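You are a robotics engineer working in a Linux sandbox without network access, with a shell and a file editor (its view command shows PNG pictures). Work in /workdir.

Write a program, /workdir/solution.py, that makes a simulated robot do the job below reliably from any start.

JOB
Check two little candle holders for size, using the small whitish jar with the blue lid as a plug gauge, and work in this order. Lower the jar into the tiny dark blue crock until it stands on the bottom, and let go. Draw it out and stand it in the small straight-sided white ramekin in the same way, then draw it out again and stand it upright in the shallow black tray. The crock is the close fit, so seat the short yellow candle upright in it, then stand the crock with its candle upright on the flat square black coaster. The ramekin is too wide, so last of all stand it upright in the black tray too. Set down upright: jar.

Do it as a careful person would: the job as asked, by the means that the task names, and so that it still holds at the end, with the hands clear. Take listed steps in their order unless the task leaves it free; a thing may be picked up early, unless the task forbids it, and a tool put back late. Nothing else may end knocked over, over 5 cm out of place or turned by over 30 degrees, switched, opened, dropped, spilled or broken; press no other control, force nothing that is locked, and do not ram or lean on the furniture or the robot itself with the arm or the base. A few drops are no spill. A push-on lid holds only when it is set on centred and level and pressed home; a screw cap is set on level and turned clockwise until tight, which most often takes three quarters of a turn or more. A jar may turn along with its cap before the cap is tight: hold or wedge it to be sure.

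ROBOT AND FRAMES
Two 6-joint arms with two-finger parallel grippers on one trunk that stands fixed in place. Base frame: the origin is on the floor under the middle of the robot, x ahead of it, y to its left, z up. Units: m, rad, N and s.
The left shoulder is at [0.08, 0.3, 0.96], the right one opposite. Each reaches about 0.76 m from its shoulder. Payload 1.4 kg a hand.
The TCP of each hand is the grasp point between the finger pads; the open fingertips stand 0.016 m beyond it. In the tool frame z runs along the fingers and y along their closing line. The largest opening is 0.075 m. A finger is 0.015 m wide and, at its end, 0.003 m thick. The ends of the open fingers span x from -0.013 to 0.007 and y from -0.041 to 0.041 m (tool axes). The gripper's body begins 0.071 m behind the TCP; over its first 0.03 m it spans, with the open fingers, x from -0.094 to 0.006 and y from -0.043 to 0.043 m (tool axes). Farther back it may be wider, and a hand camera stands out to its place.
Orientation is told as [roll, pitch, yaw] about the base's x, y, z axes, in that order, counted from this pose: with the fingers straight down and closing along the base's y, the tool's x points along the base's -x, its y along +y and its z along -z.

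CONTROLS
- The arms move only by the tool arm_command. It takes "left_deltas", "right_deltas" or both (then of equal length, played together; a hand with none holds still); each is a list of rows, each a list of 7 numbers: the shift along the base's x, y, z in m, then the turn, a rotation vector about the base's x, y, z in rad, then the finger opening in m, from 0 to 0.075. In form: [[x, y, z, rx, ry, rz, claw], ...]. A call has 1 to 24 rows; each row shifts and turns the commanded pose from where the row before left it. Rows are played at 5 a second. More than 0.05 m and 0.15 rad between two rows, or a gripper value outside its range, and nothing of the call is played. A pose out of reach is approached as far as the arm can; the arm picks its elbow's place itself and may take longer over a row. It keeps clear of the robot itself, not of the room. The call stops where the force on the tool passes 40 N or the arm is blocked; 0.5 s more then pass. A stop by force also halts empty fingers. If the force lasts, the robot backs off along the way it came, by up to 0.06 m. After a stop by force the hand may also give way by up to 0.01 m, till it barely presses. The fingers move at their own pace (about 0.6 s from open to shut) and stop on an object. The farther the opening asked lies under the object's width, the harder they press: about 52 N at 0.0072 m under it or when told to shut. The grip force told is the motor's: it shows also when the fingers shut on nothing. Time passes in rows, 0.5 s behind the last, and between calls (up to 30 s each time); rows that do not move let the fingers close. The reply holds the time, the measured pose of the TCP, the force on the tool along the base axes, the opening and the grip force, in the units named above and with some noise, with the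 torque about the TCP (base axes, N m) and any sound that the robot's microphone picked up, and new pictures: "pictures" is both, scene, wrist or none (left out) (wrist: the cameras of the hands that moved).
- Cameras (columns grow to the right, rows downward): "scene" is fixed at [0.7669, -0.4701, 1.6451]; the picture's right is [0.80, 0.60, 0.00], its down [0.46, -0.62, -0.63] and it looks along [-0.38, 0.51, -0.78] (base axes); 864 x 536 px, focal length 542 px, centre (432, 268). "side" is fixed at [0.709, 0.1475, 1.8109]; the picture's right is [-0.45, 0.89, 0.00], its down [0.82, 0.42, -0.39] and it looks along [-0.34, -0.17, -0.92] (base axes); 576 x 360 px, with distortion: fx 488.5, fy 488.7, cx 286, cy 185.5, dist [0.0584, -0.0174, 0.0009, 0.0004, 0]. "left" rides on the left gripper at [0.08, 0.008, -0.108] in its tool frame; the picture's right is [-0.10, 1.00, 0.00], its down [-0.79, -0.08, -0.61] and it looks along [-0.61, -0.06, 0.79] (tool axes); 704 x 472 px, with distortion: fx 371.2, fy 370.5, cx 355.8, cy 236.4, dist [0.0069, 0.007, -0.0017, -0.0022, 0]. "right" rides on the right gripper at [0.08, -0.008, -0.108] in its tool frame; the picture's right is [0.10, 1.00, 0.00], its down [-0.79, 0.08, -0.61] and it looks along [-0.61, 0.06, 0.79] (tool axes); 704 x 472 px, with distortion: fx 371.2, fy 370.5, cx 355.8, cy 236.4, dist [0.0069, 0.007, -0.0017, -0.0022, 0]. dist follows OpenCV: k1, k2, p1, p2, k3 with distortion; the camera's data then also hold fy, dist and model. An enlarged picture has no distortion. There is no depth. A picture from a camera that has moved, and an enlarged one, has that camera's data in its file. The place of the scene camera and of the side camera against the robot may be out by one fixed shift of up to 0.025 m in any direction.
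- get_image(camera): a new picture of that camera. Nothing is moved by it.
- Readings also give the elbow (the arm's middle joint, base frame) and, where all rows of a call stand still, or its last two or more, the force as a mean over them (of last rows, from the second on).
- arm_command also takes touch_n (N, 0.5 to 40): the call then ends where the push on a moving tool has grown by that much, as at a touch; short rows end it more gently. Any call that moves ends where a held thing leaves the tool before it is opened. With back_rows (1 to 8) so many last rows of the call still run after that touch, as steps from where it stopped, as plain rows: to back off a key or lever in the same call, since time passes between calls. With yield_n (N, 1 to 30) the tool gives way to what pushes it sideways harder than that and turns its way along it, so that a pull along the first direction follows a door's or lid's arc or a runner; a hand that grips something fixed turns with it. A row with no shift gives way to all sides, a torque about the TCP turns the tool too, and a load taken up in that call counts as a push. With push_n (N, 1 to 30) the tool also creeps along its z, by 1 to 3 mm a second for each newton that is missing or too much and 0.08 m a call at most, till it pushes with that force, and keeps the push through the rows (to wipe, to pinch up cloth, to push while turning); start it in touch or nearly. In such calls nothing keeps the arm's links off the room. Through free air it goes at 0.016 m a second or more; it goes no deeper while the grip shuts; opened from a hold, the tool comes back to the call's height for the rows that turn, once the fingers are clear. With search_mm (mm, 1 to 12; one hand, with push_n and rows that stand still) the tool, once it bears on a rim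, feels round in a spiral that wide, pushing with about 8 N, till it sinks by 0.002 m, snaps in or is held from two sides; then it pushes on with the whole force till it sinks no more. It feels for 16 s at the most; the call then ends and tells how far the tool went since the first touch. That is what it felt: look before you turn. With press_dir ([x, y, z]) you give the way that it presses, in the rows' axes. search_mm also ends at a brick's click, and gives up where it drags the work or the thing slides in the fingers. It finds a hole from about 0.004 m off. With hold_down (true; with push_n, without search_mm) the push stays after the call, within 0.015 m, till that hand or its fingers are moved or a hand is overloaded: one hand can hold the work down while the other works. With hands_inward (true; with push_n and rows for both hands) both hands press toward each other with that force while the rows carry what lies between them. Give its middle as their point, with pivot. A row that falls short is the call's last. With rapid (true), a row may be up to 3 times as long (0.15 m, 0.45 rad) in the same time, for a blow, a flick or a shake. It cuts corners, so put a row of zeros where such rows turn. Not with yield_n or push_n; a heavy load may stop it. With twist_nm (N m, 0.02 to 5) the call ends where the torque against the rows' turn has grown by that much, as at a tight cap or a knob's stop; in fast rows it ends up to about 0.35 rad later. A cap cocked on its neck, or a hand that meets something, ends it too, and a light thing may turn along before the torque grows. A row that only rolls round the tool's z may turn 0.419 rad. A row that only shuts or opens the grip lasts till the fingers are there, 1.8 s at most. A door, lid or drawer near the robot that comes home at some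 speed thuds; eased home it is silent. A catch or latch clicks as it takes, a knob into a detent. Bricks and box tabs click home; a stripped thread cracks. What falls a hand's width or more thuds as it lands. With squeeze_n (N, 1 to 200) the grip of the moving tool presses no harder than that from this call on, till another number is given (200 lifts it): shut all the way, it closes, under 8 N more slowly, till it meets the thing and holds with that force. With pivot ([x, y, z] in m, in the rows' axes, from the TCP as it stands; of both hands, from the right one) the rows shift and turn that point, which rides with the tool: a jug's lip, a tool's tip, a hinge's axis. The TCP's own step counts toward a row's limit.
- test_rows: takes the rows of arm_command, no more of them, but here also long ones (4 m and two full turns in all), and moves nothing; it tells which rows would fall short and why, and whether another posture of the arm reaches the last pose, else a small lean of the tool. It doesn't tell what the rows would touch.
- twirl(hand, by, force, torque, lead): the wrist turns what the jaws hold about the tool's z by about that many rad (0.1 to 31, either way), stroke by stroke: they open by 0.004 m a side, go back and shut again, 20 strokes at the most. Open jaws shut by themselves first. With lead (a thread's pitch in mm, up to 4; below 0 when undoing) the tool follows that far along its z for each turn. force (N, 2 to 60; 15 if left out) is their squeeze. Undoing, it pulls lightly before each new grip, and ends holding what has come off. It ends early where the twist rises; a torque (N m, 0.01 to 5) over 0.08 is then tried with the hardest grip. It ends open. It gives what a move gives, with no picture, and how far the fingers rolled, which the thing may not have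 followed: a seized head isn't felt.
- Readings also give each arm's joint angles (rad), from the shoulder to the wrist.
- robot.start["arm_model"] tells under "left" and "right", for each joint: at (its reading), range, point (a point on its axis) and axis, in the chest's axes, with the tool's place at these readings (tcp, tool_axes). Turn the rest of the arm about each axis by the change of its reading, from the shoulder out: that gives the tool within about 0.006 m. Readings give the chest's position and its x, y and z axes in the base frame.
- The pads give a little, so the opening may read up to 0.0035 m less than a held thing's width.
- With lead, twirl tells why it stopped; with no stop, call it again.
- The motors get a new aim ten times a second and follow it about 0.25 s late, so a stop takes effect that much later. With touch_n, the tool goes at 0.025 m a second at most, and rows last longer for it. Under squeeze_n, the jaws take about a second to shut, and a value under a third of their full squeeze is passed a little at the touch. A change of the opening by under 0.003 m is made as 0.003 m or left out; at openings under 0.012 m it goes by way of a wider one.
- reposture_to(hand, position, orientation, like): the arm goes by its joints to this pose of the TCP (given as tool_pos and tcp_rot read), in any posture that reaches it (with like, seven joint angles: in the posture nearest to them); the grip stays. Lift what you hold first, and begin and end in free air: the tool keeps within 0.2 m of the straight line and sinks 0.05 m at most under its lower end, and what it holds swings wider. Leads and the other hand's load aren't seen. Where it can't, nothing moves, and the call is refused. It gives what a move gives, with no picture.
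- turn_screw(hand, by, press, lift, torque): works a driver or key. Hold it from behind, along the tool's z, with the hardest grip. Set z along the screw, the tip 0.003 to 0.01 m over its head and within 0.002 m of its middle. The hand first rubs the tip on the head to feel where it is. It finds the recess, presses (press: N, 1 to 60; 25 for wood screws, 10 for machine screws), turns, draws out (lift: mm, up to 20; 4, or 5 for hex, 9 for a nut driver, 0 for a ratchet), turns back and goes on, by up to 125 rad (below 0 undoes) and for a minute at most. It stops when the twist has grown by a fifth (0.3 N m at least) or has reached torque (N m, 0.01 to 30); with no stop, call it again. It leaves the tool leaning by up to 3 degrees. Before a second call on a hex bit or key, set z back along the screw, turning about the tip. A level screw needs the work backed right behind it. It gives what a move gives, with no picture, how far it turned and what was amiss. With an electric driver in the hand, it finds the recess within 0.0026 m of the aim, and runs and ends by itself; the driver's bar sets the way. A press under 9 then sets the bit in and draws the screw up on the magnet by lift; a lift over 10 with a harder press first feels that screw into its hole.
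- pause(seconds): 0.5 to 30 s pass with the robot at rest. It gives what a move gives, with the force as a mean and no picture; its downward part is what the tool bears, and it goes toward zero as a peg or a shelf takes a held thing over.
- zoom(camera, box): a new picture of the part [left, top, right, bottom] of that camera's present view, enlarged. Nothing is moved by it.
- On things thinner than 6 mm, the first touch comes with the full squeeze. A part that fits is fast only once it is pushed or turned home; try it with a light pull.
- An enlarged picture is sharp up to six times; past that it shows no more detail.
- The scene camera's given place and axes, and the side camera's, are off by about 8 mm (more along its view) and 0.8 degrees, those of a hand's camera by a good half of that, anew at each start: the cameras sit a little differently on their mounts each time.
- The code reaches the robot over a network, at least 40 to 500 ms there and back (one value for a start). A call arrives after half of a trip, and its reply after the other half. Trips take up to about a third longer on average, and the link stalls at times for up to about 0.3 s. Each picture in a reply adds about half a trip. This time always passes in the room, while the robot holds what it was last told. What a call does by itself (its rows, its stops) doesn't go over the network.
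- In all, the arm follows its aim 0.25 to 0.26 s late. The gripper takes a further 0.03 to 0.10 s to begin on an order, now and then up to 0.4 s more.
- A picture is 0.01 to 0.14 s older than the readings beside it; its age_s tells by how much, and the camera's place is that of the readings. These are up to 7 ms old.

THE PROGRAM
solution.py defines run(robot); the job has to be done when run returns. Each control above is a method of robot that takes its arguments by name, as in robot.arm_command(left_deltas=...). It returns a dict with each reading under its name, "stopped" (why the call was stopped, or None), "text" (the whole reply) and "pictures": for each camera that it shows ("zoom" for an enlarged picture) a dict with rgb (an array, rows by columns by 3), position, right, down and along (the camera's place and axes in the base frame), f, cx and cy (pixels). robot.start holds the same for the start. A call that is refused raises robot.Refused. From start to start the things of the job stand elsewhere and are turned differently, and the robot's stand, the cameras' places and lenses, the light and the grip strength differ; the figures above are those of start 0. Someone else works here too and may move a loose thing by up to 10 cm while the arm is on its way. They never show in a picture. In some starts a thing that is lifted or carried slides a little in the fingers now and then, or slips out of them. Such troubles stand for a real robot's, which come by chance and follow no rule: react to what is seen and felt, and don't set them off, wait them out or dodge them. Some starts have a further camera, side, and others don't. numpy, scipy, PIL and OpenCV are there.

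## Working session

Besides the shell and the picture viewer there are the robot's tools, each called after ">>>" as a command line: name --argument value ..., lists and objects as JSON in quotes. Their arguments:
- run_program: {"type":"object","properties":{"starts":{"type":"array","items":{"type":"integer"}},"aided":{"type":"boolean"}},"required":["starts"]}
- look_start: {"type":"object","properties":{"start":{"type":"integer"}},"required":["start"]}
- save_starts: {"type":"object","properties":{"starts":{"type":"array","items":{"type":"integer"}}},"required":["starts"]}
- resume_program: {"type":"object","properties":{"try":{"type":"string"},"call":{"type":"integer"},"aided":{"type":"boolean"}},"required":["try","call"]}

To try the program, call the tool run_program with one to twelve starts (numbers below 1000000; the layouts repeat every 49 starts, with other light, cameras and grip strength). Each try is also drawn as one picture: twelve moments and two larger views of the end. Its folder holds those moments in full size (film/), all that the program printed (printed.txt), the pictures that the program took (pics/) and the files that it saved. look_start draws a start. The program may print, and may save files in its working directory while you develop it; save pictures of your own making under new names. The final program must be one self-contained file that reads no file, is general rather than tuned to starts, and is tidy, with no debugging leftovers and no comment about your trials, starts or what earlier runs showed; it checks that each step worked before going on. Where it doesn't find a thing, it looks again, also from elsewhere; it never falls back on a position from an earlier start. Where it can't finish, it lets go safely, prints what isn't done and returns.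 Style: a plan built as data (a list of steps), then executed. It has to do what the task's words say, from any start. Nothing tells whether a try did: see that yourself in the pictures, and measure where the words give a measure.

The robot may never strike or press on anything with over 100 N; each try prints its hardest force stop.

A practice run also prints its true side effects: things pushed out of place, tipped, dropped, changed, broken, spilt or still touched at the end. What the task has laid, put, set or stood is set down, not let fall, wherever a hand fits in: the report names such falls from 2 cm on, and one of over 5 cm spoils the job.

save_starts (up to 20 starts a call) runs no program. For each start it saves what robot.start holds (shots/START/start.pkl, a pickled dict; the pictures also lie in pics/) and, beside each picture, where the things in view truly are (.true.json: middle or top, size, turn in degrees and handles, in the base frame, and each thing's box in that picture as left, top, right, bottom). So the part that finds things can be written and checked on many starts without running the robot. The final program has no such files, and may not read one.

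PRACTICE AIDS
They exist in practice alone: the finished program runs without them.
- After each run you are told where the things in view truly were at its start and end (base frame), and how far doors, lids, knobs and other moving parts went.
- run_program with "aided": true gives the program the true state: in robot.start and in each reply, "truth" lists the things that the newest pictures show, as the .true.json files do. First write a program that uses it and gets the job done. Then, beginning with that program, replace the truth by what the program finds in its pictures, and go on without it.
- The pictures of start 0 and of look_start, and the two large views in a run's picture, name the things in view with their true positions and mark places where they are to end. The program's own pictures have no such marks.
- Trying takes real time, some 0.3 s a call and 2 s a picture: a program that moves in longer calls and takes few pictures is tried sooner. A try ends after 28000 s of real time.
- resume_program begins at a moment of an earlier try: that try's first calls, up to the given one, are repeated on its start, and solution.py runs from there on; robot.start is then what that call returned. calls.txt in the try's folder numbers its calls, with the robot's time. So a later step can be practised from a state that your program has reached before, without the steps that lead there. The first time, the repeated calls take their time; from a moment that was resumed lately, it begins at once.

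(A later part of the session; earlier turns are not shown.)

```bash
cd /workdir && python3 - <<'E'
import cv2,numpy as np
L=['050_start185/pics/045_right','050_start185/pics/053_right','050_start185/pics/056_right','050_start185/pics/060_right','048_start188/pics/259_right','048_start188/pics/268_right']
a=[cv2.imread('runs/'+n+'.png')[::-1,::-1] for n in L]
cv2.imwrite('/tmp/k.png',np.vstack([np.hstack(a[:2]),np.hstack(a[2:4]),np.hstack(a[4:])]))
E
grep -h "FAIL the crock" runs/04[0-9]*/dbg.txt runs/03[5-9]*/dbg.txt | cut -c1-230 | head -30; echo; grep -h "^L.* crock: " runs/04[2-5]*/dbg.txt | grep -o "cro [0-9.]*/" | cut -c5-7 | sort | uniq -c
```

```text
L44 c251 l crock: coa 0.94/0.9 cro 0.42/1.0 can 0.00/0.0 | jump[-0.7 -2.0 0.9][-0.1 -0.1 -0.2] z27.8 lean90.0 0.2s FAIL the crock is not where it should be
L45 c260 l crock: coa 0.95/0.9 cro 0.42/1.0 can 0.00/0.0 | jump[0.1 -0.7 1.2][-0.0 -0.1 -0.0] z27.8 lean90.0 0.2s FAIL the crock is not where it should be
L48 c291 l crock: coa 0.94/0.9 cro 0.44/1.0 can 0.00/0.0 | jump[0.3 -0.9 1.1][-0.1 -0.1 0.0] z27.7 lean89.9 0.3s FAIL the crock is not where it should be
L5 c31 r crock: jar 0.77/0.8 cro 0.00/0.0 | jump[-0.0 0.4 0.4][0.1 0.0 0.1] slip[0.0 0.0 0.0] lean2.8 rel[-101.9 28.2 109.6] true[-102 28 108] z-0.0 lean0.0 0.6s FAIL the crock is not where it should be
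L35 c195 r crock: ram 0.77/1.0 cro 0.52/0.9 tra 0.87/0.5 coa 0.90/0.3 jar 0.89/0.5 can 0.66/0.5 | jump[-0.4 0.7 0.5][0.1 0.1 0.1] z0.4 lean0.0 0.7s FAIL the crock is not where it should be

      2 0.1
      1 0.3
      3 0.4
      3 0.5
      1 0.6
      5 0.7
     52 0.8
    110 0.9
      5 1.0
```

View /tmp/k.png

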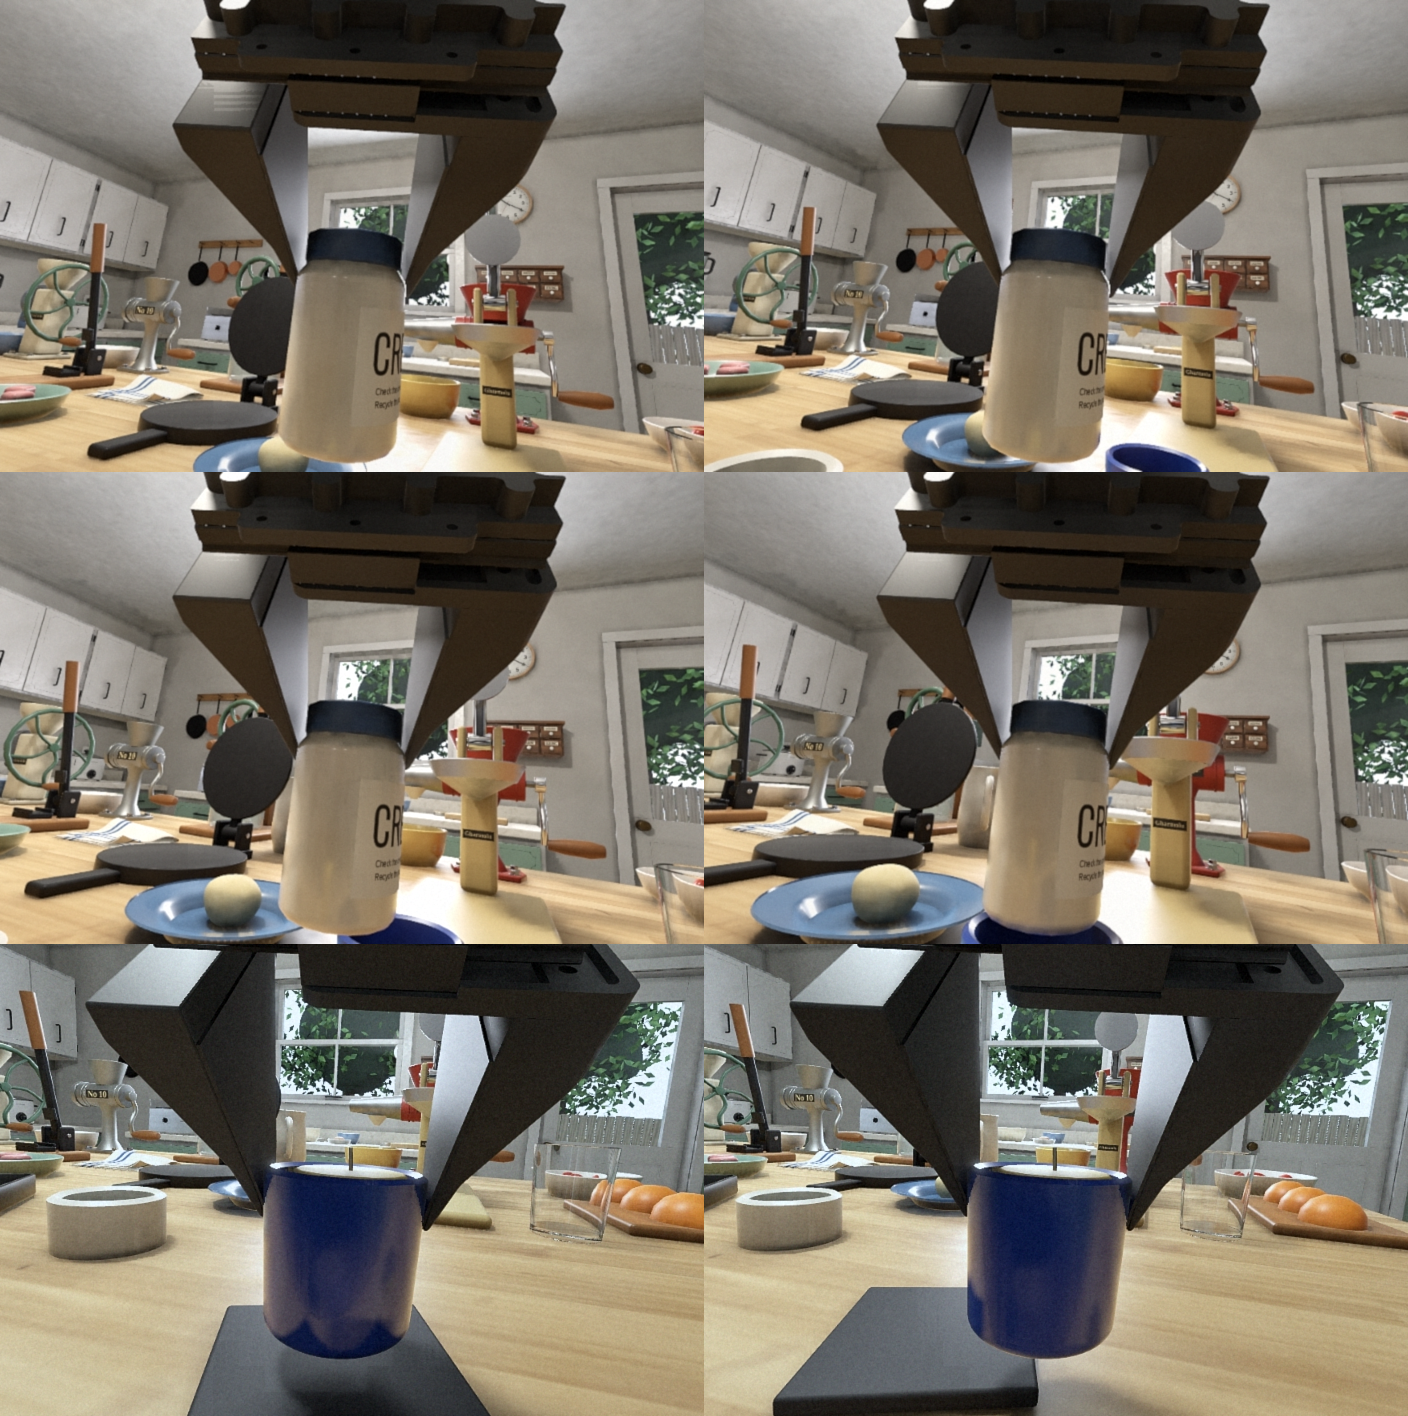

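>>> run_program --starts '[151,154,159,164,167,173,178,182,187,191]'

```text
start 151: the program ran to its end; ended at 416 s after 266 calls; force stops 0; side effects: none; picture: runs/052_start151/film.png
truly, at the start (base frame, m): miniature jar middle [0.567, 0.043, 0.917], turned 71.0 degrees; blue pot top [0.687, -0.08, 0.886], turned -5.0 degrees; ramekin top [0.661, 0.05, 0.888], turned -41.0 degrees; black drip tray middle [0.567, 0.252, 0.892], turned 52.0 degrees; votive candle middle [0.528, -0.148, 0.905], turned 61.0 degrees; miniature blue crock middle [0.687, -0.08, 0.908], turned -5.0 degrees; slate coaster middle [0.655, -0.34, 0.884], turned 167.0 degrees; ramekin middle [0.661, 0.05, 0.897], turned -41.0 degrees; canning table middle drawer middle [0.656, 0.4, 0.743], slid to 0.0 (shut 0.0, open 0.36); canning table right drawer middle [0.656, -0.193, 0.743], slid to 0.0 (shut 0.0, open 0.36); juice glass middle [0.81, -0.3, 0.925], turned -90.0 degrees; half-frozen pork cube middle [0.787, 0.453, 0.898], turned 150.0 degrees; half-frozen pork cube middle [0.81, 0.414, 0.898], turned -90.0 degrees; pork dish middle [0.81, 0.44, 0.895], turned -90.0 degrees
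truly, at the end (base frame, m): miniature jar middle [0.607, 0.311, 0.921], turned 90.0 degrees; blue pot top [0.659, -0.341, 0.894], turned -24.0 degrees; ramekin top [0.54, 0.225, 0.892], turned -39.0 degrees; black drip tray middle [0.567, 0.252, 0.892], turned 52.0 degrees; votive candle middle [0.658, -0.34, 0.919], turned 41.0 degrees; miniature blue crock middle [0.659, -0.341, 0.916], turned -24.0 degrees; slate coaster middle [0.655, -0.34, 0.884], turned 167.0 degrees; ramekin middle [0.54, 0.225, 0.901], turned -39.0 degrees
truly, parts that move: canning table middle drawer slides from 0 (shut) to 360 (open) mm: 0 at the start, 0 to 0 on the way, 0 at the end; canning table right drawer slides from 0 (shut) to 360 (open) mm: 0 at the start, 0 to 0 on the way, 0 at the end; citrus press lever turns from 0 (shut) to 85 (open) degrees: 0 at the start, 0 to 0 on the way, 0 at the end; tortilla press lever turns from 0 (shut) to 100 (open) degrees: -0 at the start, -0 to -0 on the way, -0 at the end

start 154: the program ran to its end; ended at 504 s after 326 calls; force stops 0; side effects: none; picture: runs/052_start154/film.png
truly, at the start (base frame, m): miniature jar middle [0.508, -0.015, 0.917], turned 158.0 degrees; blue pot top [0.597, -0.039, 0.886], turned -142.0 degrees; ramekin top [0.61, 0.1, 0.888], turned -108.0 degrees; black drip tray middle [0.54, 0.349, 0.892], turned -9.0 degrees; votive candle middle [0.476, -0.151, 0.905], turned 80.0 degrees; miniature blue crock middle [0.597, -0.039, 0.908], turned -142.0 degrees; slate coaster middle [0.576, -0.344, 0.884], turned -38.0 degrees; ramekin middle [0.61, 0.1, 0.897], turned -108.0 degrees; canning table right drawer middle [0.606, -0.193, 0.743], slid to 0.0 (shut 0.0,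 open 0.36); canning table middle drawer middle [0.606, 0.4, 0.743], slid to 0.0 (shut 0.0, open 0.36)
truly, at the end (base frame, m): miniature jar middle [0.613, 0.326, 0.921], turned 176.0 degrees; blue pot top [0.582, -0.344, 0.894], turned -172.0 degrees; ramekin top [0.501, 0.357, 0.892], turned -78.0 degrees; black drip tray middle [0.54, 0.349, 0.892], turned -9.0 degrees; votive candle middle [0.583, -0.343, 0.919], turned 46.0 degrees; miniature blue crock middle [0.582, -0.344, 0.916], turned -172.0 degrees; slate coaster middle [0.576, -0.344, 0.884], turned -38.0 degrees; ramekin middle [0.501, 0.357, 0.901], turned -78.0 degrees
truly, parts that move: canning table right drawer slides from 0 (shut) to 360 (open) mm: 0 at the start, 0 to 0 on the way, 0 at the end; canning table middle drawer slides from 0 (shut) to 360 (open) mm: 0 at the start, 0 to 0 on the way, 0 at the end; citrus press lever turns from 0 (shut) to 85 (open) degrees: 0 at the start, 0 to 0 on the way, 0 at the end
Setback: the jar has slipped out of the fingers.
Setback: the crock has slipped out of the fingers.

start 159: the program ran to its end; ended at 407 s after 283 calls; force stops 0; side effects: none; picture: runs/052_start159/film.png
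truly, at the start (base frame, m): miniature jar middle [0.499, -0.049, 0.917], turned -50.0 degrees; blue pot top [0.681, -0.127, 0.886], turned 116.0 degrees; ramekin top [0.596, 0.031, 0.888], turned -25.0 degrees; black drip tray middle [0.511, 0.364, 0.892], turned -169.0 degrees; votive candle middle [0.537, -0.213, 0.905], turned 91.0 degrees; miniature blue crock middle [0.681, -0.127, 0.908], turned 116.0 degrees; slate coaster middle [0.649, -0.261, 0.884], turned 69.0 degrees; ramekin middle [0.596, 0.031, 0.897], turned -25.0 degrees; canning table middle drawer middle [0.606, 0.4, 0.743], slid to 0.0 (shut 0.0, open 0.36); canning table right drawer middle [0.606, -0.193, 0.743], slid to 0.0 (shut 0.0, open 0.36)
truly, at the end (base frame, m): miniature jar middle [0.552, 0.384, 0.921], turned -16.0 degrees; blue pot top [0.655, -0.261, 0.894], turned 93.0 degrees; ramekin top [0.475, 0.356, 0.892], turned 20.0 degrees; black drip tray middle [0.511, 0.364, 0.892], turned -169.0 degrees; votive candle middle [0.657, -0.262, 0.919], turned 84.0 degrees; miniature blue crock middle [0.655, -0.261, 0.916], turned 93.0 degrees; slate coaster middle [0.649, -0.261, 0.884], turned 69.0 degrees; ramekin middle [0.475, 0.356, 0.901], turned 20.0 degrees
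truly, parts that move: canning table middle drawer slides from 0 (shut) to 360 (open) mm: 0 at the start, 0 to 0 on the way, 0 at the end; canning table right drawer slides from 0 (shut) to 360 (open) mm: 0 at the start, 0 to 0 on the way, 0 at the end; citrus press lever turns from 0 (shut) to 85 (open) degrees: 0 at the start, 0 to 0 on the way, 0 at the end

start 164: the program ran to its end; ended at 603 s after 313 calls; force stops 0; side effects: none; picture: runs/052_start164/film.png
truly, at the start (base frame, m): miniature jar middle [0.435, 0.091, 0.917], turned 177.0 degrees; blue pot top [0.668, -0.124, 0.886], turned 168.0 degrees; ramekin top [0.594, -0.013, 0.888], turned 13.0 degrees; black drip tray middle [0.537, 0.234, 0.892], turned -23.0 degrees; votive candle middle [0.477, -0.164, 0.905], turned 2.0 degrees; miniature blue crock middle [0.668, -0.124, 0.908], turned 168.0 degrees; slate coaster middle [0.582, -0.314, 0.884], turned 71.0 degrees; ramekin middle [0.594, -0.013, 0.897], turned 13.0 degrees; canning table middle drawer middle [0.606, 0.4, 0.743], slid to 0.0 (shut 0.0, open 0.36); canning table right drawer middle [0.606, -0.193, 0.743], slid to 0.0 (shut 0.0, open 0.36)
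truly, at the end (base frame, m): miniature jar middle [0.586, 0.202, 0.921], turned -174.0 degrees; blue pot top [0.586, -0.314, 0.894], turned 148.0 degrees; ramekin top [0.504, 0.249, 0.892], turned 34.0 degrees; black drip tray middle [0.537, 0.234, 0.892], turned -23.0 degrees; votive candle middle [0.588, -0.314, 0.919], turned -15.0 degrees; miniature blue crock middle [0.586, -0.314, 0.916], turned 148.0 degrees; slate coaster middle [0.582, -0.314, 0.884], turned 71.0 degrees; ramekin middle [0.504, 0.249, 0.901], turned 34.0 degrees
truly, parts that move: canning table middle drawer slides from 0 (shut) to 360 (open) mm: 0 at the start, 0 to 0 on the way, 0 at the end; canning table right drawer slides from 0 (shut) to 360 (open) mm: 0 at the start, 0 to 0 on the way, 0 at the end; citrus press lever turns from 0 (shut) to 85 (open) degrees: 0 at the start, 0 to 0 on the way, 0 at the end; tortilla press lever turns from 0 (shut) to 100 (open) degrees: -0 at the start, -0 to -0 on the way, -0 at the end
Setback: the jar is not where it should be.
Setback: the candle has slipped out of the fingers.
Setback: the ramekin has been moved.

start 167: the program ran to its end; ended at 642 s after 319 calls; force stops 0; side effects: none; picture: runs/052_start167/film.png
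truly, at the start (base frame, m): miniature jar middle [0.486, 0.033, 0.917], turned 48.0 degrees; blue pot top [0.625, -0.052, 0.886], turned 122.0 degrees; ramekin top [0.634, 0.063, 0.888], turned -6.0 degrees; black drip tray middle [0.535, 0.278, 0.892], turned 118.0 degrees; votive candle middle [0.651, -0.13, 0.905], turned 97.0 degrees; miniature blue crock middle [0.625, -0.052, 0.908], turned 122.0 degrees; slate coaster middle [0.609, -0.306, 0.884], turned 50.0 degrees; ramekin middle [0.634, 0.063, 0.897], turned -6.0 degrees; canning table right drawer middle [0.656, -0.193, 0.743], slid to 0.0 (shut 0.0, open 0.36); canning table middle drawer middle [0.656, 0.4, 0.743], slid to 0.0 (shut 0.0, open 0.36); juice glass middle [0.81, -0.3, 0.925], turned -90.0 degrees
truly, at the end (base frame, m): miniature jar middle [0.583, 0.223, 0.921], turned 55.0 degrees; blue pot top [0.613, -0.307, 0.894], turned 101.0 degrees; ramekin top [0.507, 0.314, 0.892], turned 15.0 degrees; black drip tray middle [0.535, 0.278, 0.892], turned 118.0 degrees; votive candle middle [0.614, -0.307, 0.919], turned 76.0 degrees; miniature blue crock middle [0.613, -0.307, 0.916], turned 101.0 degrees; slate coaster middle [0.609, -0.306, 0.884], turned 50.0 degrees; ramekin middle [0.507, 0.314, 0.901], turned 15.0 degrees
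truly, parts that move: canning table right drawer slides from 0 (shut) to 360 (open) mm: 0 at the start, 0 to 0 on the way, 0 at the end; canning table middle drawer slides from 0 (shut) to 360 (open) mm: 0 at the start, 0 to 0 on the way, 0 at the end; citrus press lever turns from 0 (shut) to 85 (open) degrees: 0 at the start, 0 to 0 on the way, 0 at the end
Setback: the ramekin is not where it should be.
Setback: the ramekin is not where it should be.

start 173: the program ran to its end; ended at 530 s after 312 calls; force stops 0; side effects: none; picture: runs/052_start173/film.png
truly, at the start (base frame, m): miniature jar middle [0.533, 0.136, 0.917], turned -10.0 degrees; blue pot top [0.663, -0.072, 0.886], turned -113.0 degrees; ramekin top [0.631, 0.079, 0.888], turned 170.0 degrees; black drip tray middle [0.578, 0.249, 0.892], turned -2.0 degrees; votive candle middle [0.535, -0.004, 0.905], turned -90.0 degrees; miniature blue crock middle [0.663, -0.072, 0.908], turned -113.0 degrees; slate coaster middle [0.533, -0.099, 0.884], turned 171.0 degrees; ramekin middle [0.631, 0.079, 0.897], turned 170.0 degrees; canning table middle drawer middle [0.656, 0.45, 0.743], slid to 0.0 (shut 0.0, open 0.36); canning table right drawer middle [0.656, -0.143, 0.743], slid to 0.0 (shut 0.0, open 0.36); juice glass middle [0.81, -0.25, 0.925], turned -90.0 degrees; half-frozen pork cube middle [0.787, 0.503, 0.898], turned 150.0 degrees; half-frozen pork cube middle [0.81, 0.464, 0.898], turned -90.0 degrees
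truly, at the end (base frame, m): miniature jar middle [0.637, 0.258, 0.921], turned 9.0 degrees; blue pot top [0.534, -0.099, 0.894], turned -122.0 degrees; ramekin top [0.542, 0.25, 0.892], turned 161.0 degrees; black drip tray middle [0.578, 0.249, 0.892], turned -2.0 degrees; votive candle middle [0.535, -0.099, 0.919], turned -113.0 degrees; miniature blue crock middle [0.534, -0.099, 0.916], turned -122.0 degrees; slate coaster middle [0.53, -0.101, 0.884], turned 171.0 degrees; ramekin middle [0.542, 0.25, 0.901], turned 161.0 degrees
truly, parts that move: canning table middle drawer slides from 0 (shut) to 360 (open) mm: 0 at the start, 0 to 0 on the way, 0 at the end; canning table right drawer slides from 0 (shut) to 360 (open) mm: 0 at the start, 0 to 0 on the way, 0 at the end; citrus press lever turns from 0 (shut) to 85 (open) degrees: 0 at the start, 0 to 0 on the way, 0 at the end
Setback: the ramekin has been moved.
Setback: the crock has slipped out of the fingers.
Setback: the tray is not where it should be.

start 178: the program ran to its end; ended at 400 s after 262 calls; force stops 0; side effects: none; picture: runs/052_start178/film.png
truly, at the start (base frame, m): miniature jar middle [0.45, 0.026, 0.917], turned -50.0 degrees; blue pot top [0.6, 0.087, 0.886], turned 150.0 degrees; ramekin top [0.652, 0.245, 0.888], turned 153.0 degrees; black drip tray middle [0.459, 0.331, 0.892], turned 83.0 degrees; votive candle middle [0.422, -0.139, 0.905], turned 109.0 degrees; miniature blue crock middle [0.6, 0.087, 0.908], turned 150.0 degrees; slate coaster middle [0.658, -0.095, 0.884], turned -38.0 degrees; ramekin middle [0.652, 0.245, 0.897], turned 153.0 degrees; canning table right drawer middle [0.606, -0.143, 0.743], slid to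 0.0 (shut 0.0, open 0.36); canning table middle drawer middle [0.606, 0.45, 0.743], slid to 0.0 (shut 0.0, open 0.36)
truly, at the end (base frame, m): miniature jar middle [0.482, 0.377, 0.921], turned -8.0 degrees; blue pot top [0.663, -0.095, 0.894], turned 130.0 degrees; ramekin top [0.447, 0.288, 0.892], turned 163.0 degrees; black drip tray middle [0.459, 0.331, 0.892], turned 83.0 degrees; votive candle middle [0.665, -0.094, 0.919], turned 124.0 degrees; miniature blue crock middle [0.663, -0.095, 0.916], turned 130.0 degrees; slate coaster middle [0.658, -0.095, 0.884], turned -38.0 degrees; ramekin middle [0.447, 0.288, 0.901], turned 163.0 degrees
truly, parts that move: canning table right drawer slides from 0 (shut) to 360 (open) mm: 0 at the start, 0 to 0 on the way, 0 at the end; canning table middle drawer slides from 0 (shut) to 360 (open) mm: 0 at the start, 0 to 0 on the way, 0 at the end; tortilla press lever turns from 0 (shut) to 100 (open) degrees: -0 at the start, -0 to -0 on the way, -0 at the end; citrus press lever turns from 0 (shut) to 85 (open) degrees: 0 at the start, 0 to 0 on the way, 0 at the end

start 182: the program ran to its end; ended at 442 s after 277 calls; force stops 0; side effects: none; picture: runs/052_start182/film.png
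truly, at the start (base frame, m): miniature jar middle [0.498, 0.051, 0.917], turned 23.0 degrees; blue pot top [0.623, 0.065, 0.886], turned -125.0 degrees; ramekin top [0.665, 0.157, 0.888], turned 170.0 degrees; black drip tray middle [0.602, 0.353, 0.892], turned 25.0 degrees; votive candle middle [0.493, -0.128, 0.905], turned 28.0 degrees; miniature blue crock middle [0.623, 0.065, 0.908], turned -125.0 degrees; slate coaster middle [0.532, -0.234, 0.884], turned -89.0 degrees; ramekin middle [0.665, 0.157, 0.897], turned 170.0 degrees; canning table middle drawer middle [0.656, 0.45, 0.743], slid to 0.0 (shut 0.0, open 0.36); canning table right drawer middle [0.656, -0.143, 0.743], slid to 0.0 (shut 0.0, open 0.36); juice glass middle [0.81, -0.25, 0.925], turned -90.0 degrees; half-frozen pork cube middle [0.787, 0.503, 0.898], turned 150.0 degrees; half-frozen pork cube middle [0.81, 0.464, 0.898], turned -90.0 degrees
truly, at the end (base frame, m): miniature jar middle [0.66, 0.393, 0.921], turned 62.0 degrees; blue pot top [0.54, -0.233, 0.894], turned -145.0 degrees; ramekin top [0.57, 0.334, 0.892], turned 179.0 degrees; black drip tray middle [0.602, 0.353, 0.892], turned 25.0 degrees; votive candle middle [0.542, -0.234, 0.919], turned 37.0 degrees; miniature blue crock middle [0.54, -0.233, 0.916], turned -145.0 degrees; slate coaster middle [0.532, -0.234, 0.884], turned -89.0 degrees; ramekin middle [0.57, 0.334, 0.901], turned 179.0 degrees
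truly, parts that move: canning table middle drawer slides from 0 (shut) to 360 (open) mm: 0 at the start, 0 to 0 on the way, 0 at the end; canning table right drawer slides from 0 (shut) to 360 (open) mm: 0 at the start, 0 to 0 on the way, 0 at the end
Setback: the crock is not where it should be.

start 187: the program ran to its end; ended at 428 s after 264 calls; force stops 0; side effects: none; picture: runs/052_start187/film.png
truly, at the start (base frame, m): miniature jar middle [0.595, 0.039, 0.917], turned 76.0 degrees; blue pot top [0.681, -0.012, 0.886], turned -104.0 degrees; ramekin top [0.66, 0.12, 0.888], turned 90.0 degrees; black drip tray middle [0.577, 0.313, 0.892], turned -77.0 degrees; votive candle middle [0.502, 0.063, 0.905], turned 157.0 degrees; miniature blue crock middle [0.681, -0.012, 0.908], turned -104.0 degrees; slate coaster middle [0.67, -0.137, 0.884], turned 152.0 degrees; ramekin middle [0.66, 0.12, 0.897], turned 90.0 degrees; canning table middle drawer middle [0.656, 0.45, 0.743], slid to 0.0 (shut 0.0, open 0.36); canning table right drawer middle [0.656, -0.143, 0.743], slid to 0.0 (shut 0.0, open 0.36); juice glass middle [0.81, -0.25, 0.925], turned -90.0 degrees; half-frozen pork cube middle [0.787, 0.503, 0.898], turned 150.0 degrees; half-frozen pork cube middle [0.81, 0.464, 0.898], turned -90.0 degrees
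truly, at the end (base frame, m): miniature jar middle [0.584, 0.381, 0.921], turned 116.0 degrees; blue pot top [0.67, -0.137, 0.894], turned -113.0 degrees; ramekin top [0.604, 0.271, 0.892], turned 100.0 degrees; black drip tray middle [0.577, 0.313, 0.892], turned -77.0 degrees; votive candle middle [0.67, -0.136, 0.919], turned 138.0 degrees; miniature blue crock middle [0.67, -0.137, 0.916], turned -113.0 degrees; slate coaster middle [0.67, -0.137, 0.884], turned 152.0 degrees; ramekin middle [0.604, 0.271, 0.901], turned 100.0 degrees
truly, parts that move: canning table middle drawer slides from 0 (shut) to 360 (open) mm: 0 at the start, 0 to 0 on the way, 0 at the end; canning table right drawer slides from 0 (shut) to 360 (open) mm: 0 at the start, 0 to 0 on the way, 0 at the end; citrus press lever turns from 0 (shut) to 85 (open) degrees: 0 at the start, 0 to 0 on the way, 0 at the end

start 191: the program ran to its end; ended at 432 s after 270 calls; force stops 0; side effects: none; picture: runs/052_start191/film.png
truly, at the start (base frame, m): miniature jar middle [0.522, 0.113, 0.917], turned -161.0 degrees; blue pot top [0.627, -0.023, 0.886], turned 58.0 degrees; ramekin top [0.608, 0.094, 0.888], turned -172.0 degrees; black drip tray middle [0.512, 0.355, 0.892], turned 76.0 degrees; votive candle middle [0.492, 0.008, 0.905], turned 179.0 degrees; miniature blue crock middle [0.627, -0.023, 0.908], turned 58.0 degrees; slate coaster middle [0.641, -0.292, 0.884], turned -95.0 degrees; ramekin middle [0.608, 0.094, 0.897], turned -172.0 degrees; canning table middle drawer middle [0.606, 0.45, 0.743], slid to 0.0 (shut 0.0, open 0.36); canning table right drawer middle [0.606, -0.143, 0.743], slid to 0.0 (shut 0.0, open 0.36)
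truly, at the end (base frame, m): miniature jar middle [0.545, 0.398, 0.921], turned -124.0 degrees; blue pot top [0.648, -0.294, 0.894], turned 26.0 degrees; ramekin top [0.518, 0.307, 0.892], turned -152.0 degrees; black drip tray middle [0.512, 0.355, 0.892], turned 76.0 degrees; votive candle middle [0.649, -0.294, 0.919], turned 138.0 degrees; miniature blue crock middle [0.648, -0.294, 0.916], turned 26.0 degrees; slate coaster middle [0.641, -0.292, 0.884], turned -95.0 degrees; ramekin middle [0.518, 0.307, 0.901], turned -152.0 degrees
truly, parts that move: canning table middle drawer slides from 0 (shut) to 360 (open) mm: 0 at the start, 0 to 0 on the way, 0 at the end; canning table right drawer slides from 0 (shut) to 360 (open) mm: 0 at the start, 0 to 0 on the way, 0 at the end; citrus press lever turns from 0 (shut) to 85 (open) degrees: 0 at the start, 0 to 0 on the way, 0 at the end; tortilla press lever turns from 0 (shut) to 100 (open) degrees: -0 at the start, -0 to -0 on the way, -0 at the end
```

```bash
cd /workdir && md5sum solution.py dev/final_v14.py runs/052_start151/solution.py && python3 - <<'E'
import cv2,numpy as np,glob
runs=[151,154,159,164,167,173,178,182,187,191]
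def sheet(r):
    F=sorted(f for f in glob.glob(f'runs/052_start{r}/pics/*.png') if ('_left' in f or '_right' in f) and '/000_' not in f)[:32]
    T=[]
    for f in F:
        a=cv2.resize(cv2.imread(f)[::-1,::-1][142:472,200:500],(110,121),interpolation=cv2.INTER_AREA); T.append(a)
    T+= [T[0]*0]*(32-len(T)); cv2.putText(T[0],str(r),(2,20),0,.7,(0,0,255),2)
    return np.vstack([np.hstack(T[:16]),np.hstack(T[16:]),np.full((6,1760,3),255,np.uint8)])
cv2.imwrite('/tmp/s1.png',np.vstack([sheet(r) for r in runs[:5]])); cv2.imwrite('/tmp/s2.png',np.vstack([sheet(r) for r in runs[5:]]))
E
```

```text
d51fbc2ab331175135129e935d15755f  solution.py
d51fbc2ab331175135129e935d15755f  dev/final_v14.py
d51fbc2ab331175135129e935d15755f  runs/052_start151/solution.py
```

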